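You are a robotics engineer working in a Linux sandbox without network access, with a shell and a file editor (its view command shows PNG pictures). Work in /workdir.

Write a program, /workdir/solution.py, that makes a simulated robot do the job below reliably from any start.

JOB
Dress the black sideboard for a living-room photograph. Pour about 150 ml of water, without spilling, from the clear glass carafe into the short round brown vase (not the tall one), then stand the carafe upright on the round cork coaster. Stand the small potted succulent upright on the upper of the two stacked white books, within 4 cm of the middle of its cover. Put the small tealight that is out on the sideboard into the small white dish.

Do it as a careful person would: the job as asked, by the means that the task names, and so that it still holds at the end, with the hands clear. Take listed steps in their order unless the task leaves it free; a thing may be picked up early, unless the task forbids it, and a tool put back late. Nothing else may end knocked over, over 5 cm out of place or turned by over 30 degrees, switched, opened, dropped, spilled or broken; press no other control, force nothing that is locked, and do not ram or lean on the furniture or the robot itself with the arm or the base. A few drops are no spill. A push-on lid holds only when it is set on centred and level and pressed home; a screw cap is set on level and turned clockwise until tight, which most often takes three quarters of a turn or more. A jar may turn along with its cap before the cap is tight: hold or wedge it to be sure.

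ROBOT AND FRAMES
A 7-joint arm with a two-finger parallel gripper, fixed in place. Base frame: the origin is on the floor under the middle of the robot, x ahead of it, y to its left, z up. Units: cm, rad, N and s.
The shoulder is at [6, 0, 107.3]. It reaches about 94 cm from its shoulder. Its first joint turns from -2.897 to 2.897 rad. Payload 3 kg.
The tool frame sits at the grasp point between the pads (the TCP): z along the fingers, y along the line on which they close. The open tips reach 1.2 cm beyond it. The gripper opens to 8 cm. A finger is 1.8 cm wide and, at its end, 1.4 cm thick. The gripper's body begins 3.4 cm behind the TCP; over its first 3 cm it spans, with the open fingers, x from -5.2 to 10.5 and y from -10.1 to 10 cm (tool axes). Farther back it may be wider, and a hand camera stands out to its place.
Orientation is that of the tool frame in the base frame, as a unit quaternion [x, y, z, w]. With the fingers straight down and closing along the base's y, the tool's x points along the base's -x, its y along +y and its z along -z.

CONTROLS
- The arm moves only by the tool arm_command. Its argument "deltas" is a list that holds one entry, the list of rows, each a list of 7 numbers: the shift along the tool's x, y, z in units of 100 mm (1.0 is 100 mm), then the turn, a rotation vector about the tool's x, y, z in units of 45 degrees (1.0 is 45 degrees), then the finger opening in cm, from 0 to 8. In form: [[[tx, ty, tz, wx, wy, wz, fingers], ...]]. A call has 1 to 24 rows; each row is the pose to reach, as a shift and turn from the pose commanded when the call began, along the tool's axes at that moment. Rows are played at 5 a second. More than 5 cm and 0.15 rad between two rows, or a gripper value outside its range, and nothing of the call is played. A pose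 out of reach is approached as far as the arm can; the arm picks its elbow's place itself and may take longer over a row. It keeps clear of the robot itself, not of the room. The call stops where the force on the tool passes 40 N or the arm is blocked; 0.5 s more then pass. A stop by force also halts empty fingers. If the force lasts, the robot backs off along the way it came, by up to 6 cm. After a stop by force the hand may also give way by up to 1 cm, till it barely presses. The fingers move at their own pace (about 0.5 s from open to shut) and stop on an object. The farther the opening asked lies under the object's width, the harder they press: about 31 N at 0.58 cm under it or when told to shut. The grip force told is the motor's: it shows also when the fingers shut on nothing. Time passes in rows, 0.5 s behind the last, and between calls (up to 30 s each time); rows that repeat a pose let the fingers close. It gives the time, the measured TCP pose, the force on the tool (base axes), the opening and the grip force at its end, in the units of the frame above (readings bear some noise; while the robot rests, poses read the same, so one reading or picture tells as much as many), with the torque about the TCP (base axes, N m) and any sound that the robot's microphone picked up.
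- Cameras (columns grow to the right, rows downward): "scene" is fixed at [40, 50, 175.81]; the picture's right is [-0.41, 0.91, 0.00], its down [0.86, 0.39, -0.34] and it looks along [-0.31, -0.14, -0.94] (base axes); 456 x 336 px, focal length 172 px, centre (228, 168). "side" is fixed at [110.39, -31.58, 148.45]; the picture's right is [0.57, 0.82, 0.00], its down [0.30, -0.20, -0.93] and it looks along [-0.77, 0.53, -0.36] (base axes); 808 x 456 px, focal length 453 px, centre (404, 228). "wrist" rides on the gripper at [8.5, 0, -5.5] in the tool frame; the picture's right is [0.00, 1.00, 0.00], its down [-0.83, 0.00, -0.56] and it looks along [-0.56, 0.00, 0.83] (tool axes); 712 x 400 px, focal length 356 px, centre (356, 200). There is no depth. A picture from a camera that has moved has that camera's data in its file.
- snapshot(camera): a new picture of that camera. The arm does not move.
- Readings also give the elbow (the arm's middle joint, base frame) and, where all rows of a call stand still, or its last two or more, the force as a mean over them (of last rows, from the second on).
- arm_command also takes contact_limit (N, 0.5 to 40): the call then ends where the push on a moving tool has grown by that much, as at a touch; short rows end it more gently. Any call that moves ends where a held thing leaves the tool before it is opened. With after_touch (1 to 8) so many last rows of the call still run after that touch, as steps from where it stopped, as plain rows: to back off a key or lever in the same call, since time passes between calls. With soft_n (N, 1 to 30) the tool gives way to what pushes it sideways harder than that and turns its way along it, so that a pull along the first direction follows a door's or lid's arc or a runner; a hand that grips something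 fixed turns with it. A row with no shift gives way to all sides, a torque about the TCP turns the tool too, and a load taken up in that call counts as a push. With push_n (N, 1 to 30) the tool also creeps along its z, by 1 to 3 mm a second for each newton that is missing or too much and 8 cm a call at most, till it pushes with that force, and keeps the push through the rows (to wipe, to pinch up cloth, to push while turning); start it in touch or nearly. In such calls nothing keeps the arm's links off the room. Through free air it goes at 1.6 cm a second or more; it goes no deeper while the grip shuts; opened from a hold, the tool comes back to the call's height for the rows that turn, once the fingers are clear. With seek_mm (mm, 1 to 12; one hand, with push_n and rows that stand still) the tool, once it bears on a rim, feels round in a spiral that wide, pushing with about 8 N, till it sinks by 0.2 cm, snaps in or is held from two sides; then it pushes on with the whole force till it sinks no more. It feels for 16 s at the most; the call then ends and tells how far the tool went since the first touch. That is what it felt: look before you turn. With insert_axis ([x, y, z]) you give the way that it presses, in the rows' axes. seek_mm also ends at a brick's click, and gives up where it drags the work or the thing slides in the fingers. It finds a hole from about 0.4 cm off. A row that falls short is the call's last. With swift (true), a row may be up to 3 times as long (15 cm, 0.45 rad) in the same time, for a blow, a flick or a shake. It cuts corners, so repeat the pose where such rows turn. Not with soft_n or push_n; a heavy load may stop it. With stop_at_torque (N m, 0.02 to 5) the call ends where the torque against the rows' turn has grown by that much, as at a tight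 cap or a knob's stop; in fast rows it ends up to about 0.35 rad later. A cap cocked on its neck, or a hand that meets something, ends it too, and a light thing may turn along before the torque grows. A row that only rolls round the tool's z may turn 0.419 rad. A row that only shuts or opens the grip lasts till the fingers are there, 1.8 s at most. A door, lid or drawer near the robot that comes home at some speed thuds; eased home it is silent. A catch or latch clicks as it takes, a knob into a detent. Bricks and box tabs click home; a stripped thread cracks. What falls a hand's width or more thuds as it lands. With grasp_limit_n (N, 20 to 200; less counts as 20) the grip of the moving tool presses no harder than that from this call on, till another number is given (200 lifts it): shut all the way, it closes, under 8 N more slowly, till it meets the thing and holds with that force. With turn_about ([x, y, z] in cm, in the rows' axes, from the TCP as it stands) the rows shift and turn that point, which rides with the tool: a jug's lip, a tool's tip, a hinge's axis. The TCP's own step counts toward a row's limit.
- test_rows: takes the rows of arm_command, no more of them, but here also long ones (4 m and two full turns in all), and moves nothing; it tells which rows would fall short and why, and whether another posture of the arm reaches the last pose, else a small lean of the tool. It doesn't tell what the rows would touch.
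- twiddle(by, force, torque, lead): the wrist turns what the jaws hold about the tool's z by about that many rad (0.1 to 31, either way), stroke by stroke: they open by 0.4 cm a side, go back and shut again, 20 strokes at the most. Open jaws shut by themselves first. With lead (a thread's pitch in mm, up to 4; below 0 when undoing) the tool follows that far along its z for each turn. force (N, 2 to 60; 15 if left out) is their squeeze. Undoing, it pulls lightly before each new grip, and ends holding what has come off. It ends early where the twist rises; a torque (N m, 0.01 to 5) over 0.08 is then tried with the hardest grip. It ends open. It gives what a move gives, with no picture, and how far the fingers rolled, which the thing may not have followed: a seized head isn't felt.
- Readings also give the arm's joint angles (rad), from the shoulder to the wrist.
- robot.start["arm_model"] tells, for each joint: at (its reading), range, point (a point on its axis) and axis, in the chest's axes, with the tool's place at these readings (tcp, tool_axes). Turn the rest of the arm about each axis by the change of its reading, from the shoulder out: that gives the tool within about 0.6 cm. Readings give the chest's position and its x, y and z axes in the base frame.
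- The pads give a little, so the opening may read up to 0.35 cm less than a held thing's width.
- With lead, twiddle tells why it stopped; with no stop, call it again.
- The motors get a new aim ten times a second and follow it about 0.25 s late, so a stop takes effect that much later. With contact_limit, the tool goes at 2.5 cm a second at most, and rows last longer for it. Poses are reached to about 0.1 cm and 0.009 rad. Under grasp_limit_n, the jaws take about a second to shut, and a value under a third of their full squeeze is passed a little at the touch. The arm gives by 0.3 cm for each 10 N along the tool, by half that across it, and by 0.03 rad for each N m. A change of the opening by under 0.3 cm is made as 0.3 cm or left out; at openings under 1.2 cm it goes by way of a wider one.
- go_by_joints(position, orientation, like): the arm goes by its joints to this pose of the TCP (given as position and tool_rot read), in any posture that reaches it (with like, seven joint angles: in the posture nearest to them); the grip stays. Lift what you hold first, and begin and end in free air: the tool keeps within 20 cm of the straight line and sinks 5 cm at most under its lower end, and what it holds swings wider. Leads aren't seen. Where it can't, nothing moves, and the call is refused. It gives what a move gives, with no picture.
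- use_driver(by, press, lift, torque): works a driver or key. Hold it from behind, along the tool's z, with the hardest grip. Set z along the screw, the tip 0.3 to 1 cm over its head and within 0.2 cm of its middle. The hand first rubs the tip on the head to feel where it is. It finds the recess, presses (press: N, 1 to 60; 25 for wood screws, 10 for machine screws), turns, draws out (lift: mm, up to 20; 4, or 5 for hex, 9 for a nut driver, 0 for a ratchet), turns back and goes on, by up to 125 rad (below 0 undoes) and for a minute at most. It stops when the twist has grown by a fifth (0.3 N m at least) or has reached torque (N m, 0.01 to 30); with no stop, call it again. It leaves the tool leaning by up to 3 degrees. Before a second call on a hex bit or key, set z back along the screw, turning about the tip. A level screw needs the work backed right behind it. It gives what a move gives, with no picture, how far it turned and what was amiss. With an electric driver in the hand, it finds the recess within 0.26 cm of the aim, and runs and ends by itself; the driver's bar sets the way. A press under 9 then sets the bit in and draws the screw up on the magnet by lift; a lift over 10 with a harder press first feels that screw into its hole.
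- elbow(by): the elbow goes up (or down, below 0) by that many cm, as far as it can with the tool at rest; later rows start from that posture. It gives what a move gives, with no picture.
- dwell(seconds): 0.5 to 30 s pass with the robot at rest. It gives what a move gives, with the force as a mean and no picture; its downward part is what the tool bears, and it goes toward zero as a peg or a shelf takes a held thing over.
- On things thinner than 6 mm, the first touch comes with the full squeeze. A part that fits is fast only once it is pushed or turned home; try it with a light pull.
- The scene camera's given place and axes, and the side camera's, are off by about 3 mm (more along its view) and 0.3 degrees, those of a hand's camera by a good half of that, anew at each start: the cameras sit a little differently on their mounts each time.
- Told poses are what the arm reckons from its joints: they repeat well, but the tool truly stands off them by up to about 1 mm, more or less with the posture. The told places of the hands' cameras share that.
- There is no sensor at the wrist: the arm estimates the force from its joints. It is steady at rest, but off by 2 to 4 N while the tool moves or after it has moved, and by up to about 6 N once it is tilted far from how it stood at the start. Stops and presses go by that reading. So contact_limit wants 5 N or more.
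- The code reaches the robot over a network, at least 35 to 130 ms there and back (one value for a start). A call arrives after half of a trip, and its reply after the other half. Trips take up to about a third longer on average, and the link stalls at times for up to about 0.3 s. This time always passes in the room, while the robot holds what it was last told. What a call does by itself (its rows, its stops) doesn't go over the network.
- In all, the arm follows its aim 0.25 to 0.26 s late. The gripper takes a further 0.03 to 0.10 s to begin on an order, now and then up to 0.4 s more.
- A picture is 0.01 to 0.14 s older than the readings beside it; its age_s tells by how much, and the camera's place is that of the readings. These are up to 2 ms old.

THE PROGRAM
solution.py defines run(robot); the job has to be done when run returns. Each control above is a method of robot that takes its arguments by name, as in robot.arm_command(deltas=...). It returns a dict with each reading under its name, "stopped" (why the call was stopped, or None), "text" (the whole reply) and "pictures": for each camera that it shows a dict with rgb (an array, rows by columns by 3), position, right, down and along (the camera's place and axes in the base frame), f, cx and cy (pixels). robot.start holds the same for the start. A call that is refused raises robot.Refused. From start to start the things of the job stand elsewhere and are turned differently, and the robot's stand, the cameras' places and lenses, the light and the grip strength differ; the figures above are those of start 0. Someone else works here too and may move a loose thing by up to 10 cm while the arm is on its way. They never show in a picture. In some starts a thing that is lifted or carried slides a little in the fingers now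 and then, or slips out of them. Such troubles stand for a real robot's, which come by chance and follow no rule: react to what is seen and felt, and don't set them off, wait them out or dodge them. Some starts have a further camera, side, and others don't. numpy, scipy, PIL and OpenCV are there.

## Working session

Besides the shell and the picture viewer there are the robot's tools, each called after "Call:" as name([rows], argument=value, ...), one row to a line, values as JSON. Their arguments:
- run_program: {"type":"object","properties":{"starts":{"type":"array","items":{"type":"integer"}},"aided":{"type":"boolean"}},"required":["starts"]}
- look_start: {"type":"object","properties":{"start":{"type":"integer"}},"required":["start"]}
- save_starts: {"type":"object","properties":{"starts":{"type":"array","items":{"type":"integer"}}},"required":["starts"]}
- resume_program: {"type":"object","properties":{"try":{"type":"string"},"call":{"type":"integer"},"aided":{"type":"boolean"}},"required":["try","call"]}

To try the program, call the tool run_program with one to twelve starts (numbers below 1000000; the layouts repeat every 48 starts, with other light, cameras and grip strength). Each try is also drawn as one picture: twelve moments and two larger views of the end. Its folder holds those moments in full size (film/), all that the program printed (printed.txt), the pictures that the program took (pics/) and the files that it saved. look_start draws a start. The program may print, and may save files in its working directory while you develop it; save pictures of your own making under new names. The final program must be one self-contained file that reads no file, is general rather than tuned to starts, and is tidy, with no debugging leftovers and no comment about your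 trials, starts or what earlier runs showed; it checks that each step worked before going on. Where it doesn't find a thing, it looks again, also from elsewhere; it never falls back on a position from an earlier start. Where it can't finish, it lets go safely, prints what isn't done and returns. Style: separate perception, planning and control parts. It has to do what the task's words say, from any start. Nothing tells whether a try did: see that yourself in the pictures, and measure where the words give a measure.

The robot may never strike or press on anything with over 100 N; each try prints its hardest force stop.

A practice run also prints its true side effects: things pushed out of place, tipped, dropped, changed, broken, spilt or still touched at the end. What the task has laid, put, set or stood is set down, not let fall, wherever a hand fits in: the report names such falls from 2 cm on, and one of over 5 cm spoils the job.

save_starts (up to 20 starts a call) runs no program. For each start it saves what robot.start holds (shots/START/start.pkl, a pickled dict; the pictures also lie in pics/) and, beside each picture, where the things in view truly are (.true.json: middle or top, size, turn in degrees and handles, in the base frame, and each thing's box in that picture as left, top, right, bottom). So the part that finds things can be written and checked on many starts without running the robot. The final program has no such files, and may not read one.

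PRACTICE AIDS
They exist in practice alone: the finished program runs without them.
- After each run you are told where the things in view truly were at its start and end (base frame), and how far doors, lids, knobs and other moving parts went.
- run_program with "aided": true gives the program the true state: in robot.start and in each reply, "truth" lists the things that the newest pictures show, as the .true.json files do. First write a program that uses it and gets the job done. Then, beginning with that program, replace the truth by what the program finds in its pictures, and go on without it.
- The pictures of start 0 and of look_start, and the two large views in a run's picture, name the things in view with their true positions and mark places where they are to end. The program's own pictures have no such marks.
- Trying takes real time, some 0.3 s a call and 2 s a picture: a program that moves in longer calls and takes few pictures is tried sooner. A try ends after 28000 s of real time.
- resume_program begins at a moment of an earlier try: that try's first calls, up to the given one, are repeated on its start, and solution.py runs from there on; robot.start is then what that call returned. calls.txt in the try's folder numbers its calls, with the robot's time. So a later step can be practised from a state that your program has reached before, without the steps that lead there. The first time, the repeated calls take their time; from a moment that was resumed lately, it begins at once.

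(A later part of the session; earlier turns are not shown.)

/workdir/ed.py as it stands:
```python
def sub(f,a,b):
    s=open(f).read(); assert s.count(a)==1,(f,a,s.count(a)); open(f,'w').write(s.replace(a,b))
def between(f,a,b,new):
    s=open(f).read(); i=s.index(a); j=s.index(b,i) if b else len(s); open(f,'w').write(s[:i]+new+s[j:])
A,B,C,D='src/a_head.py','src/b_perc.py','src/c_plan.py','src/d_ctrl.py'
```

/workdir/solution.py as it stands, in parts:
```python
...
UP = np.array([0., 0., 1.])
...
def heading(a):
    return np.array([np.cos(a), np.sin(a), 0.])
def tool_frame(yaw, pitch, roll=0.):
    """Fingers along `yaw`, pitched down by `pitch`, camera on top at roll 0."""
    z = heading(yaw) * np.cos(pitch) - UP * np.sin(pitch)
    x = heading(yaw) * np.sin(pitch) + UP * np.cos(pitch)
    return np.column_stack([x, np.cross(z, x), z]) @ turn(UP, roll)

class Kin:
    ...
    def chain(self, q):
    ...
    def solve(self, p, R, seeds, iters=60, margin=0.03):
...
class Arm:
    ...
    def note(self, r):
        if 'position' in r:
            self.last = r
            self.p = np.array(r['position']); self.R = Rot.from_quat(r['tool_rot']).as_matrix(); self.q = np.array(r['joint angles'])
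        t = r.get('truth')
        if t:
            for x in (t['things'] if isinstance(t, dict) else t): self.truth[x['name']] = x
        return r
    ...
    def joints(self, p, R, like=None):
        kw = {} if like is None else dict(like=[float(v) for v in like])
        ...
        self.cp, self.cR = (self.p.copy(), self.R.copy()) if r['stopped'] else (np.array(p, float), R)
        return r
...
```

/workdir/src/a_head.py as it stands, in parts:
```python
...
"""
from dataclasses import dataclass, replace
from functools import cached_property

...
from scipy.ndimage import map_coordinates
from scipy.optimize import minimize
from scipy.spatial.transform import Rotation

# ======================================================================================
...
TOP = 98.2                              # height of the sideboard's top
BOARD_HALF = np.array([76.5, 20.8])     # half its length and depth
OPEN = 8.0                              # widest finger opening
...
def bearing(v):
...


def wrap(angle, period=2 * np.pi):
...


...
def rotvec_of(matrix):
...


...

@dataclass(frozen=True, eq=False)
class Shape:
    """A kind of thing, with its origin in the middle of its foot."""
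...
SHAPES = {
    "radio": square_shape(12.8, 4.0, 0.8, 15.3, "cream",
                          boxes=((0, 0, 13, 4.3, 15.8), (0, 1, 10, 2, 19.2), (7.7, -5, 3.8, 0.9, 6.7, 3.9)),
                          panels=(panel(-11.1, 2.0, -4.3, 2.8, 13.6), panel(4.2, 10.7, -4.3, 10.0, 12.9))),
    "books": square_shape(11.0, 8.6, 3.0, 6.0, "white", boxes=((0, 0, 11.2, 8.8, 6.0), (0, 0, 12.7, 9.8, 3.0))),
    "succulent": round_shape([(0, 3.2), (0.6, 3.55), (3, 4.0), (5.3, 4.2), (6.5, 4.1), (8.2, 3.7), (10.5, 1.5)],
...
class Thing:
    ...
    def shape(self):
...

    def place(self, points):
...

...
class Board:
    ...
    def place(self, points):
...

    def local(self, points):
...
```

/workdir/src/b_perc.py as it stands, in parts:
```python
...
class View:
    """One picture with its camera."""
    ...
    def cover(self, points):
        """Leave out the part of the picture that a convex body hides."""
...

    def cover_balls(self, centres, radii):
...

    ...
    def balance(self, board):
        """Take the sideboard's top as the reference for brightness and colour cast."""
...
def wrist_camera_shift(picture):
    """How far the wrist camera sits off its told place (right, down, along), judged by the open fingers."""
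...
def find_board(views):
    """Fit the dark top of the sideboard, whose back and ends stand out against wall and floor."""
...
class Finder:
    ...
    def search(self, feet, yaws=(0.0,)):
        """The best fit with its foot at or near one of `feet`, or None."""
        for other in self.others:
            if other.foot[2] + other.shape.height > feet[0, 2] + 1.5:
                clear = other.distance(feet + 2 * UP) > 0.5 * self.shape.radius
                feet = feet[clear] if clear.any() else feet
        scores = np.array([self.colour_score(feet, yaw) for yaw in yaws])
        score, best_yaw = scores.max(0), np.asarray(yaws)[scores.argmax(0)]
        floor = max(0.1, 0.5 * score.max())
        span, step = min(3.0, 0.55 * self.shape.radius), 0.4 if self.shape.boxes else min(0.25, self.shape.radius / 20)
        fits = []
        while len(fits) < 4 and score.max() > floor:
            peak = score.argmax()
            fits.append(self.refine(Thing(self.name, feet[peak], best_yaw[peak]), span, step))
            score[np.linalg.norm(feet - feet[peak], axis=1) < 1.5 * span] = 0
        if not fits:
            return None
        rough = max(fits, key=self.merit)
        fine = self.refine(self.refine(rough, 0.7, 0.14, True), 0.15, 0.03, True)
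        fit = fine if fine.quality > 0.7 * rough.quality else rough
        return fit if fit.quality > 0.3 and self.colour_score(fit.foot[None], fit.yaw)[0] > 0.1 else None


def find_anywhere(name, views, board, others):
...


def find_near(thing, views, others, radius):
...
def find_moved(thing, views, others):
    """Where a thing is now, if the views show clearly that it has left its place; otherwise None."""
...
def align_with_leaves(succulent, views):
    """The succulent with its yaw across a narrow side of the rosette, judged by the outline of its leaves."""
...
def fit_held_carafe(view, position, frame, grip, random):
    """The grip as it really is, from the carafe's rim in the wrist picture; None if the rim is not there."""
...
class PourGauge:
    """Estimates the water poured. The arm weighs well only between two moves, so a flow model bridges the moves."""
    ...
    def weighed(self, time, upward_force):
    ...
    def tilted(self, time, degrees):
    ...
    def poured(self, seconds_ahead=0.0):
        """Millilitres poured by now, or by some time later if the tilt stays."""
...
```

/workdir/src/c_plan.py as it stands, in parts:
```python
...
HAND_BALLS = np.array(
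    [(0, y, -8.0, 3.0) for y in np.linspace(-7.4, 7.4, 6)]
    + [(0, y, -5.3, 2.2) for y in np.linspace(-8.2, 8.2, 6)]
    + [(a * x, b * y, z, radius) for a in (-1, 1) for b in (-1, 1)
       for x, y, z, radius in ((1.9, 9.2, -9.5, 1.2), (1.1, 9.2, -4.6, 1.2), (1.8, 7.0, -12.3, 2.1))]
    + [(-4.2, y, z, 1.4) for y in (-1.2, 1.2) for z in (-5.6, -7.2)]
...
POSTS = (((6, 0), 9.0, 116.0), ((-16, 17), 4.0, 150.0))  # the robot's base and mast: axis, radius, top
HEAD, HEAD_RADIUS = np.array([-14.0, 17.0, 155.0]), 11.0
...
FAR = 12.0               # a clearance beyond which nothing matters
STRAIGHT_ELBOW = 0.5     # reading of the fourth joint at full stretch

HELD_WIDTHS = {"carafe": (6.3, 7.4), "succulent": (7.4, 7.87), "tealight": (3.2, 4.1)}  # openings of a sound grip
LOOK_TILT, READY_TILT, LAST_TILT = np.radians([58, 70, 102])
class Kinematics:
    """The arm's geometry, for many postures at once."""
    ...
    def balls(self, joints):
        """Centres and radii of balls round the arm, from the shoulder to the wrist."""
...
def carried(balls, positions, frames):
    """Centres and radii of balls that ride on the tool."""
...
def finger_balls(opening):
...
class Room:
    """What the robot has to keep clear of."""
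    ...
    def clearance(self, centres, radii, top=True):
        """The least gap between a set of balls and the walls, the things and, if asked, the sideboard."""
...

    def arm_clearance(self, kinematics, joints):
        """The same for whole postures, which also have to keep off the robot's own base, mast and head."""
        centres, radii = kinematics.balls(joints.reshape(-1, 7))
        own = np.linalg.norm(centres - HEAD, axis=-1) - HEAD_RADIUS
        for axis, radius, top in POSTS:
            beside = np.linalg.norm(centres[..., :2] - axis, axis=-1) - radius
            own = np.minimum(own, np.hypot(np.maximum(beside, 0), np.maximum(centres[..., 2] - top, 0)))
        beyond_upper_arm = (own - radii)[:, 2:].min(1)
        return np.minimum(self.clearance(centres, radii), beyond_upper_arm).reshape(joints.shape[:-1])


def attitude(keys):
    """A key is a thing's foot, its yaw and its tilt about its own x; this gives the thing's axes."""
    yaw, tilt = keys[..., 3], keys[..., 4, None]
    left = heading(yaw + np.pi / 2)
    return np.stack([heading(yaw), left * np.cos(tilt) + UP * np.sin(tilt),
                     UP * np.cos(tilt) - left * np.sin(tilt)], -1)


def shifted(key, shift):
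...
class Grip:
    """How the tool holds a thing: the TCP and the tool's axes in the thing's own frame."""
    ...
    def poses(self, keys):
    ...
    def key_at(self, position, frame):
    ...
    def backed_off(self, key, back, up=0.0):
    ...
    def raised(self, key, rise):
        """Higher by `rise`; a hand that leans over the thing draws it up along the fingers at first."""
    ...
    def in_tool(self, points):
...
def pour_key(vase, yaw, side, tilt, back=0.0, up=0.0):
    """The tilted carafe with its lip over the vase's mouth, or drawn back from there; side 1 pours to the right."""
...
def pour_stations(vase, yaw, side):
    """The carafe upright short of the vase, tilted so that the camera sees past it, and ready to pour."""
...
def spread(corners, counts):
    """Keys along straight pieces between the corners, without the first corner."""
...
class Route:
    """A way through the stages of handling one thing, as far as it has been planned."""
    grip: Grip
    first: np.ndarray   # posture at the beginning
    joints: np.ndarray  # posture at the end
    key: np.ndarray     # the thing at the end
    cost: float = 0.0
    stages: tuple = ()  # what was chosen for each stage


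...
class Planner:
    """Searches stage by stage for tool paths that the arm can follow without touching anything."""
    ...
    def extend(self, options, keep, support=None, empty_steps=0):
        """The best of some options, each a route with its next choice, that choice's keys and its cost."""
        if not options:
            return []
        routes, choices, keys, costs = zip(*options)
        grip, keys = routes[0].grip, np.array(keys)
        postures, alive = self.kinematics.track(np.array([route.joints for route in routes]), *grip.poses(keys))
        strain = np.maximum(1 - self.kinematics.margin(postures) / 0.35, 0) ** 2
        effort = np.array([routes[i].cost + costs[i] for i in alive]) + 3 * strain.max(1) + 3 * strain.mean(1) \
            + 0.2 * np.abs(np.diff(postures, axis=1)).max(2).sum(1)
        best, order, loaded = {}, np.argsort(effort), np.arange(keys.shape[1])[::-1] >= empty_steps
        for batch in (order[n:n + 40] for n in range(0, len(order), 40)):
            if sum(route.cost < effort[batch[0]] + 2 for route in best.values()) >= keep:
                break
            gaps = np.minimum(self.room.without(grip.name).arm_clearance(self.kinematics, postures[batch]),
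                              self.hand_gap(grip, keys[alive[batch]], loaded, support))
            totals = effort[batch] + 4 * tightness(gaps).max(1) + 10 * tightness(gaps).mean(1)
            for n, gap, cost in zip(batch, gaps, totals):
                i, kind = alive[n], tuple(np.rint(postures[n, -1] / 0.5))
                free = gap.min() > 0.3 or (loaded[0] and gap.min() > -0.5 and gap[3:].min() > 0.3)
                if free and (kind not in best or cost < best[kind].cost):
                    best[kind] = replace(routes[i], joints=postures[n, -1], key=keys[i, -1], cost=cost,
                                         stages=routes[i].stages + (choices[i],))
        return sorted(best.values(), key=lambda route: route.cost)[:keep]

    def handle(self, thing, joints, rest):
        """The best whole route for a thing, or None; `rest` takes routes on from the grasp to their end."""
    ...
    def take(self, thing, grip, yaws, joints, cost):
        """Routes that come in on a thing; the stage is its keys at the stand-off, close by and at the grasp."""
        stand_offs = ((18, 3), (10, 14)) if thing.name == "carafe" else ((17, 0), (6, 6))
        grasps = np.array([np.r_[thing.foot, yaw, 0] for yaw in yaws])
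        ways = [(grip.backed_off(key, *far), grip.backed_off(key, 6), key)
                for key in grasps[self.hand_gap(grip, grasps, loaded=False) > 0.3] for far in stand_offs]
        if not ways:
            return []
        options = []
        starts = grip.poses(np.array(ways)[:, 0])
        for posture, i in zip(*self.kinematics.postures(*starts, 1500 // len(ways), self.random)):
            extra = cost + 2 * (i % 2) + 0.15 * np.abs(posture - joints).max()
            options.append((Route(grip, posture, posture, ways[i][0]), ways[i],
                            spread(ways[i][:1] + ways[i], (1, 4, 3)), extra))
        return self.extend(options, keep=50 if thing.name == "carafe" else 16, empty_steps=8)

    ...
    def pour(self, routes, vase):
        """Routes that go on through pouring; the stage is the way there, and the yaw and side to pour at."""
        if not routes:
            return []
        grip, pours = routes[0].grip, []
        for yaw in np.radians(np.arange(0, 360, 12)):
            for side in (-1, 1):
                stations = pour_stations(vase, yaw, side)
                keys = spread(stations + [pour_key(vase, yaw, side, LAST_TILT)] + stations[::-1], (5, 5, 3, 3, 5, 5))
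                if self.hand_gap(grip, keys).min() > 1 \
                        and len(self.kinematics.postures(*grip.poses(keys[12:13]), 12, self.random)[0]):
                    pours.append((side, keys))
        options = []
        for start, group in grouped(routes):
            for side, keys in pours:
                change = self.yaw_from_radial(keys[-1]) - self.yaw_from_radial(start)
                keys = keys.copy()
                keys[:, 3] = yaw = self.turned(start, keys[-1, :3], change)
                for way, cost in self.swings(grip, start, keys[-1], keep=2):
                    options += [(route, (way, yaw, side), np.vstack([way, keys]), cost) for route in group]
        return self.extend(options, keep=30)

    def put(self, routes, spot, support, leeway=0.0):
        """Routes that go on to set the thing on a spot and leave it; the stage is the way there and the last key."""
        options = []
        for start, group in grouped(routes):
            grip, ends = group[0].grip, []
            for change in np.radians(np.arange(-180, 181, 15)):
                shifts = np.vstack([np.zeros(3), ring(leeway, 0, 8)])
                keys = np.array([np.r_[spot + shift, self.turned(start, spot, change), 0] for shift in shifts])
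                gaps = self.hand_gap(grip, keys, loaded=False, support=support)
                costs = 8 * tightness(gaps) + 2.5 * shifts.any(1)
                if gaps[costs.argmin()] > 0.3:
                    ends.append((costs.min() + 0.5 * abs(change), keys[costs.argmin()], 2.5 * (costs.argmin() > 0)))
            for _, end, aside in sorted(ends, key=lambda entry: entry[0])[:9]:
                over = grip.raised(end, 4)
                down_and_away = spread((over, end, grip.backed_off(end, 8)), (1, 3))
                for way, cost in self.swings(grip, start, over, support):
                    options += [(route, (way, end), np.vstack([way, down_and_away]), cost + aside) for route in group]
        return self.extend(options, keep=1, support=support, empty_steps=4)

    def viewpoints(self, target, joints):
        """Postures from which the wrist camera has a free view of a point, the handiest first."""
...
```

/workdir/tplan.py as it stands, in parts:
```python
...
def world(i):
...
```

View /workdir/start0/pics/000_side.png

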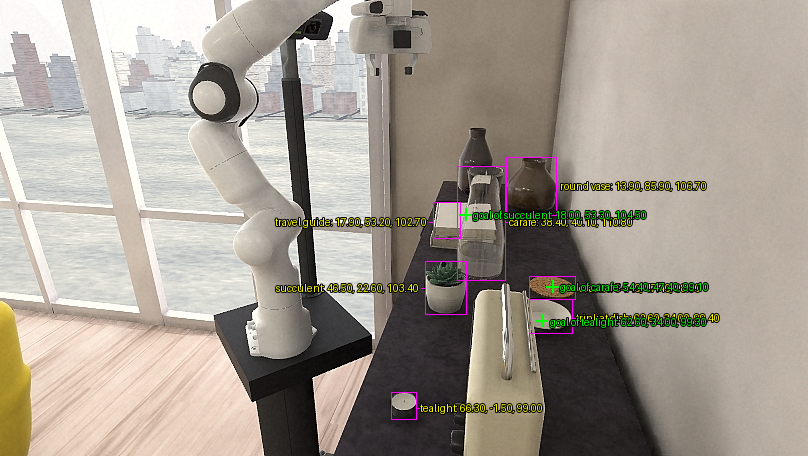

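```bash
cd /workdir && export OMP_NUM_THREADS=1 OPENBLAS_NUM_THREADS=1; python3 --version; cat > t10.py <<'E'
from tplan import *
for i in sorted(W):
    d,b,F=world(i);sh=np.array([6,0,0])
    e=b.place(np.array([[76,0,0],[-76,0,0]]))-sh
    bs=[np.degrees(bearing(t.foot-sh)) for t in F.values()]
    print(i,np.degrees(bearing(e.T)).round(),round(min(bs)),round(max(bs)),b.local(sh)[:2].round(),np.array(d['position']).round(),np.array(d['joint angles']),'side' in d['pictures'],np.array(d['pictures']['scene']['position']).round())
E
python3 t10.py; head -30 runs/008_start73/calls.txt | cut -c1-200; ls runs/008_start73
```

```text
Python 3.13.15
0 [ -5. 103.] -1 102 [ 10. -55.] [ 19.  28. 145.] [ 0.8 -0.5  0.2  1.5  0.1  2.1  1. ] True [ 40.  50. 176.]
1 [-53.  61.] -48 60 [ 11. -49.] [ 29. -16. 147.] [-0.3 -0.5 -0.2  1.5 -0.1  2.2 -0.5] True [ 22.  50. 176.]
2 [-3. 99.] 12 93 [ 11. -61.] [  3.  49. 136.] [ 0.9 -0.1  0.7  1.4  0.1  1.8  1.6] True [ 22.  50. 176.]
3 [  3. 102.] 4 99 [ 20. -62.] [ 37.  10. 139.] [ 0.  -0.6  0.2  1.8  0.1  1.9  0.2] True [ 40.  50. 176.]
4 [ -2. 103.] 2 95 [ 15. -56.] [ 45.   1. 143.] [ 0.  -0.3  0.   1.4  0.   2.   0. ] True [ 22.  50. 176.]
5 [ -1. 106.] 7 101 [ 20. -55.] [  4.  41. 142.] [ 1.8 -0.3 -0.1  1.4 -0.   2.   1.7] True [ 22.  65. 176.]
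6 [-48.  59.] -32 55 [ 16. -54.] [ 40.  -9. 142.] [-0.1 -0.4 -0.1  1.6 -0.1  2.  -0.2] True [  5. -65. 176.]
7 [ -5. 102.] 2 98 [ 10. -55.] [  9.  40. 139.] [ 1.1 -0.3  0.3  1.6  0.1  1.9  1.4] True [ 40.  50. 176.]
8 [ -0. 105.] 18 100 [ 20. -55.] [  7.  33. 146.] [ 1.2 -0.4  0.2  1.4  0.1  2.1  1.4] True [ 22.  65. 176.]
9 [-10. 101.] 4 101 [ -0. -52.] [ 29.  17. 148.] [ 0.6 -0.5  0.   1.4  0.   2.2  0.6] True [ 22.  65. 176.]
10 [  2. 103.] 19 98 [ 20. -60.] [ 31.  27. 141.] [ 0.7 -0.4  0.1  1.6  0.   2.   0.8] True [ 40.  50. 176.]
11 [ -7. 104.] 3 104 [  9. -51.] [ 11.  40. 142.] [ 1.2 -0.3  0.1  1.4  0.   2.   1.4] True [ 40. -50. 176.]
12 [-54.  59.] -42 59 [  6. -49.] [ 34. -22. 141.] [-0.3 -0.4 -0.3  1.6 -0.1  2.  -0.5] True [ 40. -50. 176.]
13 [-49.  59.] -30 59 [ 14. -54.] [ 45.   8. 142.] [ 0.1 -0.3  0.1  1.5  0.   2.   0.2] True [ 40.  50. 176.]
14 [-48.  60.] -31 60 [ 15. -53.] [ 29. -18. 148.] [-0.3 -0.5 -0.2  1.4 -0.1  2.2 -0.5] True [ 40. -65. 176.]
15 [-49.  56.] -29 55 [ 11. -58.] [ 30.  24. 142.] [ 0.6 -0.5  0.1  1.6  0.1  2.   0.7] True [ 40. -50. 176.]
16 [-53.  61.] -43 61 [ 11. -49.] [ 30.  41. 139.] [ 0.8 -0.1  0.2  1.4  0.   1.9  1. ] True [  5. -50. 176.]
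17 [ -0. 101.] 4 94 [ 15. -60.] [ 26.  22. 146.] [ 0.5 -0.5  0.2  1.5  0.1  2.1  0.7] True [ 22.  50. 176.]
18 [  2. 103.] 9 97 [ 20. -60.] [  8.  44. 139.] [ 1.  -0.2  0.4  1.5  0.1  1.9  1.4] True [ 22.  65. 176.]
19 [-51.  58.] -32 58 [ 11. -53.] [ 38.   8. 146.] [ 0.  -0.4  0.1  1.4  0.1  2.1  0.2] True [ 40. -50. 176.]
20 [ -3. 104.] 1 95 [ 16. -55.] [  5.  33. 142.] [ 1.5 -0.5  0.1  1.6  0.   2.   1.5] True [ 22.  50. 176.]
21 [ -8. 105.] 4 100 [ 10. -50.] [ 21.  27. 148.] [ 0.7 -0.4  0.2  1.4  0.1  2.2  0.9] True [ 22.  50. 176.]
22 [-49.  60.] -30 53 [ 15. -53.] [ 33. -25. 144.] [-0.3 -0.4 -0.3  1.4 -0.1  2.1 -0.6] True [ 40. -65. 176.]
23 [ -3. 102.] 14 98 [ 18. -56.] [ 17.  29. 146.] [ 0.8 -0.5  0.2  1.5  0.1  2.1  1.1] True [ 40. -50. 176.]
24 [ -3. 100.] -2 92 [ 10. -60.] [ 38.  14. 146.] [ 0.4 -0.3  0.   1.4  0.   2.1  0.4] True [  5.  65. 176.]
25 [-54.  58.] -53 58 [  5. -51.] [ 37. -12. 146.] [-0.1 -0.4 -0.2  1.4 -0.1  2.1 -0.3] True [ 22.  65. 176.]
26 [ -4. 103.] -1 97 [ 16. -55.] [ 43.  -1. 139.] [ 0.  -0.4 -0.   1.7 -0.   1.9 -0. ] True [  5.  50. 176.]
27 [ -2. 104.] 5 96 [ 15. -57.] [ 39.  14. 146.] [ 0.2 -0.3  0.2  1.4  0.1  2.1  0.3] True [ 40.  50. 176.]
28 [ -7. 104.] 12 104 [ 10. -51.] [ 42.  24. 140.] [ 0.5 -0.2  0.   1.4  0.   1.9  0.6] True [ 22.  50. 176.]
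29 [-14.  97.] -6 98 [-10. -51.] [ 48.  17. 138.] [ 0.3 -0.2  0.1  1.5  0.   1.9  0.4] True [  5.  50. 176.]
30 [ -7. 104.] 7 100 [ 10. -51.] [  9.  32. 147.] [ 1.1 -0.4  0.2  1.3  0.1  2.2  1.4] True [ 22.  65. 176.]
31 [ -2. 103.] 6 97 [ 14. -56.] [ 27.  34. 143.] [ 1.  -0.3  0.   1.4  0.   2.   1. ] True [ 40.  50. 176.]
32 [-51.  58.] -41 58 [ 11. -53.] [ 30.  16. 148.] [ 0.3 -0.5  0.2  1.4  0.1  2.2  0.5] True [  5.  65. 176.]
33 [-50.  58.] -41 50 [ 12. -54.] [ 39.  -5. 141.] [ 0.  -0.5 -0.1  1.6 -0.   2.  -0.1] True [ 22.  50. 176.]
34 [  0. 101.] 6 93 [ 15. -61.] [ 25.  23. 148.] [ 0.7 -0.4  0.1  1.4  0.   2.2  0.8] True [ 40.  50. 176.]
35 [-51.  58.] -46 49 [ 11. -53.] [ 42.   1. 140.] [ 0.  -0.4  0.   1.6  0.   1.9  0. ] True [ 22. -50. 160.]
1 2.3 s go_by_joints
2 3.9 s arm_command
3 3.9 s snapshot
4 5.9 s arm_command
5 5.9 s snapshot
6 9.1 s arm_command
7 10.6 s arm_command
8 10.7 s snapshot
9 12.8 s arm_command
10 17.6 s arm_command
11 22.1 s arm_command
12 23.2 s dwell
13 24.2 s dwell
14 25.3 s dwell
15 27.4 s arm_command
16 27.4 s snapshot
17 28.5 s dwell
18 29.6 s dwell
19 30.6 s dwell
20 31.7 s dwell
21 32.7 s dwell
22 33.8 s dwell
23 34.8 s dwell
24 35.9 s dwell
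25 36.9 s dwell
26 38.0 s dwell
27 39.0 s dwell
28 40.1 s dwell
29 41.1 s dwell
30 42.1 s dwell
calls.txt
film
film.png
flow.pkl
pics
printed.txt
solution.py
```

```bash
cd /workdir && cat > /tmp/e1.py <<'E'
from ed import *
sub(A,"from dataclasses import dataclass, replace\n","from dataclasses import dataclass, field, replace\n")
sub(A,"from scipy.optimize import minimize\nfrom scipy.spatial.transform import Rotation\n","from scipy.spatial.transform import Rotation, Slerp\n")
sub(B,"""            if other.foot[2] + other.shape.height > feet[0, 2] + 1.5:
""","""            if other.shape.height > 1.5 and abs(other.foot[2] - feet[0, 2]) < 0.2:
""")
sub(C,"    stages: tuple = ()  # what was chosen for each stage\n","    stages: dict = field(default_factory=dict)  # what was chosen for \"take\", \"pour\" and \"put\"\n")
sub(C,"stages=routes[i].stages + (choices[i],))","stages={**routes[i].stages, **choices[i]})")
sub(C,"ways[i][0]), ways[i],\n","ways[i][0]), {\"take\": ways[i]},\n")
sub(C,"""                    options += [(route, (way, yaw, side), np.vstack([way, keys]), cost) for route in group]""","""                    options += [(route, {"pour": (way, yaw, side)}, np.vstack([way, keys]), cost) for route in group]""")
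sub(C,"""                    options += [(route, (way, end), np.vstack([way, down_and_away]), cost + aside) for route in group]""","""                    keys = np.vstack([way, down_and_away])
                    options += [(route, {"put": (way, end)}, keys, cost + aside) for route in group]""")
between(C,"    def arm_clearance(self","def attitude(",'''    def arm_clearance(self, kinematics, joints):
        """The same for whole postures, which also have to keep the forearm and the hand off the robot itself."""
        flat = joints.reshape(-1, 7)
        centres, radii = kinematics.balls(flat)
        own = np.minimum(own_clearance(centres[:, 2:], radii[2:]),
                         own_clearance(*carried(HAND_BALLS[::3], *kinematics.chain(flat)[:2])))
        return np.minimum(self.clearance(centres, radii), own).reshape(joints.shape[:-1])


def own_clearance(centres, radii):
    """The least gap between a set of balls and the robot's base, mast and head."""
    gap = np.linalg.norm(centres - HEAD, axis=-1) - HEAD_RADIUS
    for axis, radius, top in POSTS:
        beside = np.linalg.norm(centres[..., :2] - axis, axis=-1) - radius
        gap = np.minimum(gap, np.hypot(np.maximum(beside, 0), np.maximum(centres[..., 2] - top, 0)))
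    return (gap - radii).min(-1)


''')
sub(C,'''@dataclass(frozen=True, eq=False)
class Route:''','''def legs(positions, frames, speed):
    """A tool path as rows, five a second, cut into calls that each speed up and slow down smoothly."""
    turns = Rotation.from_matrix(frames)
    lengths = np.maximum(np.linalg.norm(np.diff(positions, axis=0), axis=1),
                         TURN_RADIUS * (turns[:-1].inv() * turns[1:]).magnitude())
    run = np.r_[0, np.cumsum(5 * lengths / speed + 1e-6)]
    calls = int(np.ceil(run[-1] / 21))
    rows = np.arange(1, np.ceil(run[-1] / calls) + min(3, int(run[-1])) + 1)
    pace = np.minimum(np.minimum(rows, rows[::-1]), 4)
    shares = (np.arange(calls)[:, None] + np.cumsum(pace) / pace.sum()) / calls
    return [(np.column_stack([np.interp(at, run, axis) for axis in positions.T]), Slerp(run, turns)(at).as_matrix())
            for at in np.minimum(shares, 1) * run[-1]]


@dataclass(frozen=True, eq=False)
class Route:''')
sub(C,"STRAIGHT_ELBOW = 0.5     # reading of the fourth joint at full stretch\n","STRAIGHT_ELBOW = 0.5     # reading of the fourth joint at full stretch\nTURN_RADIUS = 32.0       # a turn of one radian takes as long as a shift by this much\n")
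E
python3 /tmp/e1.py 2>&1 || (cp /tmp/e1.py . && python3 e1.py; rm e1.py)
cat > src/d_ctrl.py <<'E'


# ======================================================================================
# Control
# ======================================================================================

WATER = 150.0                            # ml to pour
BRISK, STEADY, SLOW, CREEP = 18, 13, 5, 1.5  # speeds of the tool
TOUCH = 6.0                              # the force that counts as a touch
SURVEY_BEARINGS = np.radians([-40, 3, 47, 90])
ATTEMPTS = 8


@dataclass(frozen=True)
class Errand:
    """A thing that has to be set on another."""
    name: str
    support: str
    height: float     # of the surface that it is to stand on
    leeway: float     # how far off the middle it may be aimed
    tolerance: float  # how far off the middle it may end
    squeeze: float


ERRANDS = (Errand("carafe", "coaster", 0.6, 0.4, 1.8, 200),
           Errand("succulent", "books", 6.0, 1.5, 3.2, 20),
           Errand("tealight", "dish", 0.4, 0.8, 2.8, 20))


class Setback(Exception):
    """A step did not go as planned; it may be tried again."""


class Moved(Setback):
    """Something is no longer where the plan took it to be."""


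class Dropped(Setback):
    """The held thing has left the fingers."""


class Arm:
    """The arm and its gripper, driven by poses in the base frame."""

    def __init__(self, robot):
        self.robot, self.kinematics = robot, Kinematics(robot.start)
        self.opening = OPEN  # as commanded
        self.grip = None     # on the thing that is held
        self.read(robot.start)

    def read(self, reply):
        self.pose = np.array(reply["position"], float), Rotation.from_quat(reply["tool_rot"]).as_matrix()
        self.joints = np.array(reply["joint angles"], float)
        self.width, self.time = reply["width"], reply["time_s"]

    def call(self, control, **arguments):
        try:
            reply = control(**arguments)
        except self.robot.Refused as refusal:
            raise Setback(f"the robot refused a move: {refusal}") from None
        self.read(reply)
        if self.grip and self.width < 0.5 * HELD_WIDTHS[self.grip.name][0]:
            raise Dropped(f"the {self.grip.name} slipped out of the fingers")
        return reply

    def play(self, positions, frames, **options):
        """One call through the poses; whether it got to the last one."""
        position, frame = self.pose
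        rows = np.column_stack([(positions - position) @ frame / 10, rotvec_of(frame.T @ frames) / (np.pi / 4),
                                np.full(len(positions), self.opening)])
        stopped = self.call(self.robot.arm_command, deltas=[rows.tolist()], **options)["stopped"]
        return not stopped and np.linalg.norm(self.pose[0] - positions[-1]) < 1.5 \
            and np.linalg.norm(rotvec_of(self.pose[1].T @ frames[-1])) < 0.08

    def legs(self, grip, keys, speed):
        positions, frames = grip.poses(np.atleast_2d(keys))
        return legs(np.vstack([self.pose[0], positions]), np.vstack([self.pose[1][None], frames]), speed)

    def follow(self, grip, keys, speed, at_stops=None):
        for leg in self.legs(grip, keys, speed):
            if not self.play(*leg):
                raise Setback("the arm was stopped on its way")
            if at_stops:
                at_stops()

    def feel(self, grip, key, speed=CREEP):
        """Go slowly towards a key and stop at a touch; the distance that is left."""
        for leg in self.legs(grip, key, speed):
            if not self.play(*leg, contact_limit=TOUCH):
                break
        return np.linalg.norm(grip.poses(key)[0] - self.pose[0])

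    def fingers(self, opening, **options):
        self.opening = opening
        self.call(self.robot.arm_command, deltas=[[[0.0] * 6 + [float(opening)]] * 4], **options)

    def go(self, posture):
        position, frame = self.kinematics.chain(posture)[:2]
        if self.call(self.robot.go_by_joints, position=position[0].tolist(), like=posture.tolist(),
                     orientation=Rotation.from_matrix(frame[0]).as_quat().tolist())["stopped"]:
            raise Setback("the arm was stopped on its way")

    def weigh(self):
        """A moment and the mean upward force on the tool then."""
        force = self.call(self.robot.dwell, seconds=0.5)["mean force"]
        return self.time - 0.25, force[2]

    @property
    def key(self):
        return self.grip.key_at(*self.pose)


class Scene:
    """Where things stand, kept up to date from the cameras."""

    def __init__(self, arm):
        self.arm, self.board, self.things = arm, None, {}
        self.camera_shift = wrist_camera_shift(arm.robot.start["pictures"]["wrist"])

    def view(self, camera, cover_load=True):
        """A new picture, without the parts of it that the robot and its load hide."""
        arm = self.arm
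        picture = arm.robot.snapshot(camera=camera)["pictures"][camera]
        if camera == "wrist":
            view = View(picture, self.camera_shift, arm.width)
        else:
            view = View(picture)
            centres, radii = arm.kinematics.balls(arm.joints)
            view.cover_balls(centres[0], radii)
            view.cover_balls(*carried(np.vstack([HAND_BALLS, finger_balls(arm.width)]), *arm.pose))
        if arm.grip and cover_load:
            position, frame = arm.pose
            loops = [position + arm.grip.in_tool(loop) @ frame.T for loop in SHAPES[arm.grip.name].loops]
            for pair in zip(loops, loops[1:]):
                view.cover(np.vstack(pair))
        if self.board:
            view.balance(self.board)
        return view

    def views(self):
        return [self.view("wrist"), self.view("scene")]

    @property
    def standing(self):
        return [thing for thing in self.things.values() if not self.arm.grip or thing.name != self.arm.grip.name]

    def search(self, names, views):
        """Look for things all over the sideboard."""
        for name in names:
            self.record(find_anywhere(name, views, self.board, self.standing), views)

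    def record(self, thing, views):
        if thing:
            self.things[thing.name] = align_with_leaves(thing, views) if thing.name == "succulent" else thing

    def watch(self, views=None):
        """Check that everything in view is still in its place."""
        views, moved = views or self.views(), []
        for thing in self.standing:
            new = find_moved(thing, views, self.standing)
            self.record(new, views)
            moved += [new.name] if new else []
        if moved:
            raise Moved(f"the {' and the '.join(moved)} moved")

    def locate(self, name, radius=12):
        """Find a thing that the wrist camera is aimed at, close to where it was; None if it is not there."""
        views = self.views()
        found = find_near(self.things[name], views, self.standing, radius)
        self.record(found, views)
        self.watch(views)
        return found and self.things[name]


class Dresser:
    """Does the job step by step and checks each step."""

    def __init__(self, robot):
        self.random = np.random.default_rng(0)
        self.arm = Arm(robot)
        self.scene = Scene(self.arm)
        self.poured = 0.0

    @property
    def planner(self):
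        return Planner(self.arm.kinematics, Room(self.scene.board, self.scene.standing), self.random)

    # ----- looking round

    def overlook(self, direction):
        """A posture high above everything, with the wrist camera facing outward."""
        position = self.arm.kinematics.shoulder * [1, 1, 0] + 30 * heading(direction) + (TOP + 50) * UP
        seed = [[direction, -0.5, 0, 1.5, 0, 2.1, 0]]
        return self.arm.kinematics.solve(position, tool_frame(direction, np.pi / 2, np.pi), seed)[0][0]

    def survey(self):
        scene, views = self.scene, [self.scene.view("scene")]
        for direction in sorted(SURVEY_BEARINGS, reverse=bool(self.arm.joints[0] > SURVEY_BEARINGS.mean())):
            self.arm.go(self.overlook(direction))
            views.append(scene.view("wrist"))
        scene.board = find_board(views)
        if not scene.board:
            raise Setback("the sideboard was not found")
        for view in views:
            view.balance(scene.board)
        scene.search(SHAPES, views)
        self.comb(SHAPES)

    def comb(self, names):
        """Look at the sideboard piece by piece from close by, till the things are found."""
        for along in np.linspace(-1, 1, 5) * (BOARD_HALF[0] - 15):
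            missing = [name for name in names if name not in self.scene.things]
            if missing and self.look_at(self.scene.board.place(np.array([along, 0, 0]))):
                self.scene.search(missing, self.scene.views())

    def look_at(self, point):
        for posture in self.planner.viewpoints(point, self.arm.joints)[:4]:
            if self.travel(posture):
                return True
        return False

    def travel(self, goal):
        """Take the empty hand to a posture; whether there was a way."""
        for _ in range(4):
            way = self.planner.travel(self.arm.joints, goal)
            if way is not None:
                for posture in way:
                    self.arm.go(posture)
                return True
        return False

    # ----- handling

    def wants_water(self, errand):
        return errand.name == "carafe" and self.poured < 0.85 * WATER

    def onward(self, planner, routes, errand):
        """The routes continued through all that is left to do with the thing in hand."""
        if self.wants_water(errand):
            routes = planner.pour(routes, self.scene.things["vase"])
        spot = self.scene.things[errand.support].foot + errand.height * UP
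        return planner.put(routes, spot, errand.support, errand.leeway)

    def stages_from_here(self, errand):
        arm = self.arm
        routes = self.onward(self.planner, [Route(arm.grip, arm.joints, arm.joints, arm.key)], errand)
        if not routes:
            raise Setback(f"there is no free way for the {errand.name}")
        return routes[0].stages

    def take(self, errand):
        arm, planner, planned = self.arm, self.planner, self.scene.things[errand.name]
        route = planner.handle(planned, arm.joints, lambda routes: self.onward(planner, routes, errand))
        if not route or not self.travel(route.first):
            raise Setback(f"there is no free way to the {errand.name}")
        grip, grasp = route.grip, route.stages["take"][-1]
        arm.fingers(grip.opening)

        def aim():
            thing = self.scene.locate(errand.name)
            if not thing:
                del self.scene.things[errand.name]
            if not thing or np.linalg.norm(thing.foot - planned.foot) > 1.5:
                raise Moved(f"the {errand.name} moved")
            twist = wrap(thing.yaw - grasp[3], np.pi / 4) if errand.name == "succulent" else 0
            return np.r_[thing.foot, grasp[3] + twist, 0]

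        arm.follow(grip, grip.backed_off(aim(), 6), STEADY)
        grasp = aim()
        left = arm.feel(grip, grasp, 2.5)
        if left > 0.5 and errand.name == "succulent":
            # A finger has come down on the rosette's base; a light squeeze higher up centres the plant.
            arm.follow(grip, grip.backed_off(grasp, left + 0.2), SLOW)
            arm.fingers(0, grasp_limit_n=errand.squeeze)
            arm.fingers(grip.opening)
            left = arm.feel(grip, grasp)
        if left > 0.5:
            raise Setback(f"the fingers met something short of the {errand.name}")
        arm.fingers(0, grasp_limit_n=errand.squeeze)
        narrowest, widest = HELD_WIDTHS[errand.name]
        if not narrowest < arm.width < widest:
            raise Setback(f"the grip on the {errand.name} is not sound")
        arm.grip = grip

    def carry(self, way):
        """Rise and swing across, with a look round at each stop; the way's last part, the sinking, is left."""
        self.arm.follow(self.arm.grip, way[:3], 0.6 * STEADY)
        self.arm.follow(self.arm.grip, way[3:-3], STEADY, self.scene.watch)

    def refit_grip(self):
        """Allow for a carafe that has turned or slid in the fingers."""
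        arm = self.arm
        if arm.grip.name == "carafe":
            arm.grip = fit_held_carafe(self.scene.view("wrist"), *arm.pose, arm.grip, self.random) or arm.grip

    def pour(self, way, yaw, side):
        arm, vase = self.arm, self.scene.things["vase"]
        upright, looking, ready = pour_stations(vase, yaw, side)
        self.carry(way)
        arm.follow(arm.grip, np.vstack([way[-3:], spread((upright, looking), (8,))]), STEADY)
        self.refit_grip()
        self.scene.watch()
        arm.follow(arm.grip, spread((looking, ready), (6,)), 0.6 * STEADY)
        try:
            self.refit_grip()
            self.scene.watch()
            self.measure_out(lambda tilt: pour_key(vase, yaw, side, tilt))
        finally:
            arm.follow(arm.grip, spread((arm.key, ready, looking, upright), (3, 6, 8)), STEADY)

    def measure_out(self, key_for):
        """Tilt step by step, weighing between the steps, till enough has run out; then tilt back."""
        arm, tilt, before = self.arm, READY_TILT, self.poured
        arm.follow(arm.grip, key_for(tilt), SLOW)
        gauge = PourGauge(arm.time, self.random)
        while tilt < LAST_TILT:
            gauge.weighed(*arm.weigh())
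            self.poured = before + gauge.poured(0.9)
            if len(gauge.residuals) >= 2 and before + gauge.poured(1.4) > WATER:
                break
            if len(gauge.residuals) >= 3 and before + gauge.poured(6) < WATER:
                step = np.radians(np.clip((WATER + 30 - before - gauge.poured(1000)) / 28, 0.6, 2.0))
                tilt, last = tilt + step, abs(arm.key[4])
                arm.follow(arm.grip, key_for(tilt), STEADY)
                gauge.tilted(arm.time - 0.3, np.degrees(abs(arm.key[4]) - last))
        arm.play(*arm.grip.poses(np.array([key_for(tilt - back) for back in (0.1, 0.18, 0.22)])))
        arm.call(arm.robot.dwell, seconds=1.0)

    def put(self, way, end):
        arm = self.arm
        self.carry(way)
        arm.follow(arm.grip, way[-3:], 0.6 * STEADY, self.scene.watch)
        self.refit_grip()
        self.set_down(end)

    def set_down(self, end):
        arm, grip = self.arm, self.arm.grip
        arm.follow(grip, grip.raised(end, 2), SLOW)
        arm.feel(grip, shifted(end, -1.2 * UP), 1.0)
        self.scene.things[grip.name] = Thing(grip.name, np.r_[arm.key[:2], end[2]], arm.key[3])
        self.let_go()

    def let_go(self):
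        """Open the fingers and draw them straight back."""
        arm = self.arm
        opening, arm.grip = min(arm.width + 1.2, OPEN) if arm.grip else max(arm.opening, min(arm.width + 1.5, OPEN)), None
        arm.fingers(opening)
        hand = Grip("hand", *arm.pose)
        arm.follow(hand, hand.backed_off(np.zeros(5), 3), 2.5)
        arm.follow(hand, hand.backed_off(np.zeros(5), 8), SLOW)

    def in_place(self, errand):
        """Whether the thing is seen to stand on its support."""
        things = self.scene.things
        self.look_at(things[errand.name].foot)
        thing = self.scene.locate(errand.name, 6)
        return bool(thing) and np.linalg.norm((thing.foot - things[errand.support].foot)[:2]) < errand.tolerance

    def run_errand(self, errand):
        for _ in range(ATTEMPTS):
            try:
                if not self.arm.grip:
                    self.comb(SHAPES)
                    self.take(errand)
                if self.wants_water(errand):
                    self.pour(*self.stages_from_here(errand)["pour"])
                self.put(*self.stages_from_here(errand)["put"])
                if self.in_place(errand):
                    return True
            except Dropped as setback:
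                print(f"Trying again: {setback}.")
                del self.scene.things[errand.name]
                self.let_go()
            except Setback as setback:
                print(f"Trying again: {setback}.")
                if not self.arm.grip:
                    self.let_go()
        return False


def run(robot):
    dresser = Dresser(robot)
    dresser.survey()
    for errand in ERRANDS:
        if not dresser.run_errand(errand):
            print(f"Not done: the {errand.name} is not on the {errand.support}.")
E
cat > dev/hooks.py <<'E'


# ---------------- development hooks
import pickle as _pk, time as _tm
np.set_printoptions(precision=2, suppress=True, linewidth=200)
_N = {'books': 'travel guide', 'vase': 'round vase', 'dish': 'trinket dish'}
_LOG, _T, _SUM = [], {}, []
def _truth(r):
    t = r.get('truth')
    if t:
        for x in (t['things'] if isinstance(t, dict) else t):
            old = _T.get(x['name'])
            if old and 'centre' in x and np.linalg.norm(np.subtract(old['centre'], x['centre'])) > 0.25 and not (_D.arm.grip and _D.arm.grip.name == x['name']):
                _say(f"TRUE {x['name']} {old['centre']}->{x['centre']}", x['name'] not in _HELD)
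                _HELD.discard(x['name'])
            _T[x['name']] = x
    if _D.arm.grip: _HELD.add(_D.arm.grip.name)
_HELD = set()
def _say(s, keep=True):
    print(f'{_D.arm.time:.0f}s', s)
    if keep: _SUM.append(f'{_D.arm.time:.0f}s {s}')
def _wrap(cls, name):
    def deco(f):
        old = getattr(cls, name)
        setattr(cls, name, lambda self, *a, **k: f(old, self, *a, **k))
    return deco
@_wrap(Arm, 'read')
def _(old, self, r):
    old(self, r)
    print('   t', r['time_s'], self.pose[0], 'F', r.get('mean force', r['force']), 'w', r['width'], r['grip_force'], 'q', self.joints, (r.get('stopped') or '')[:70])
@_wrap(Scene, 'view')
def _(old, self, camera, **k):
    rb = self.arm.robot
    class R:
        Refused = rb.Refused
        def snapshot(_, camera):
            r = rb.snapshot(camera=camera); _truth(r); return r
    self.arm.robot = R()
    try: v = old(self, camera, **k)
    finally: self.arm.robot = rb
    a = self.arm
    _LOG.append(dict(cam=camera, t=a.time, pose=a.pose, q=a.joints, w=a.width, phase=_PH[-1], grip=a.grip and (a.grip.name, a.grip.point, a.grip.frame), truth=dict(_T),
                     things={n: (t.foot, t.yaw) for n, t in self.things.items()}, board=self.board and (self.board.middle, self.board.yaw)))
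    print('   pic', len(_LOG), camera)
    return v
@_wrap(Scene, 'record')
def _(old, self, thing, views):
    old(self, thing, views)
    if thing:
        t = self.things[thing.name]; tr = _T.get(_N.get(t.name, t.name))
        print('  seen', t.name, t.foot, f'{np.degrees(t.yaw):.0f} q{t.quality:.2f}', 'err', tr and t.foot[:2] - tr['centre'][:2])
_PH = ['']
def _phase(n):
    @_wrap(Dresser, n)
    def _(old, self, *a, **k):
        _say('> ' + n, False); _PH.append(n)
        try:
            r = old(self, *a, **k)
        except Setback as e:
            if not hasattr(e, 'said'): _say(f'! {n}: {e}'); e.said = 1
            raise
        finally: _PH.pop()
        if n == 'in_place':
            if not r: _say(f'not in place: {a[0].name}')
            return r or _TRUST
        if n == 'take': _say(f'took w{self.arm.width}')
        if n == 'measure_out': _say(f'poured {self.poured:.0f}')
        if n == 'refit_grip' and self.arm.grip.name == 'carafe':
            g = self.arm.grip; print('  grip', g.point, np.degrees(rotvec_of(tool_frame(0, 0).T @ g.frame)))
        return r
for _n in 'survey look_at take carry pour measure_out put set_down let_go in_place refit_grip'.split(): _phase(_n)
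@_wrap(PourGauge, 'weighed')
def _(old, self, t, f):
    old(self, t, f); print(f'  W {t:.2f} {f:.3f} tilt {np.degrees(abs(_D.arm.key[4])):.2f} now {self.poured():.0f} end {self.poured(1000):.0f}')
_run = run
def run(robot):
    global _D
    init = Dresser.__init__
    def keep(self, robot):
        global _D
        _D = self; init(self, robot)
    Dresser.__init__ = keep
    if _DRY:
        def dry(self, key_for):
            self.arm.follow(self.arm.grip, key_for(READY_TILT), SLOW); self.scene.view('wrist'); self.poured = WATER
        Dresser.measure_out = dry
    try: _run(robot)
    finally:
        _pk.dump(_LOG, open('log.pkl', 'wb'))
        print('\n'.join([''] * 60), '; '.join(_SUM), f'END {_D.arm.time:.0f}s')
E
cat > build.sh <<'E'
#!/bin/bash
# build.sh final | dry | wet [trust]
cd /workdir
cat src/*.py > solution.py
if [ "$1" != final ]; then
  cat dev/hooks.py >> solution.py
  echo "_DRY, _TRUST = $([ "$1" = dry ] && echo True || echo False), $([ "$2" = trust ] && echo True || echo False)" >> solution.py
fi
python3 -c "import solution" && wc -l solution.py
E
chmod +x build.sh; ./build.sh dry trust
```

```text
1558 solution.py
```

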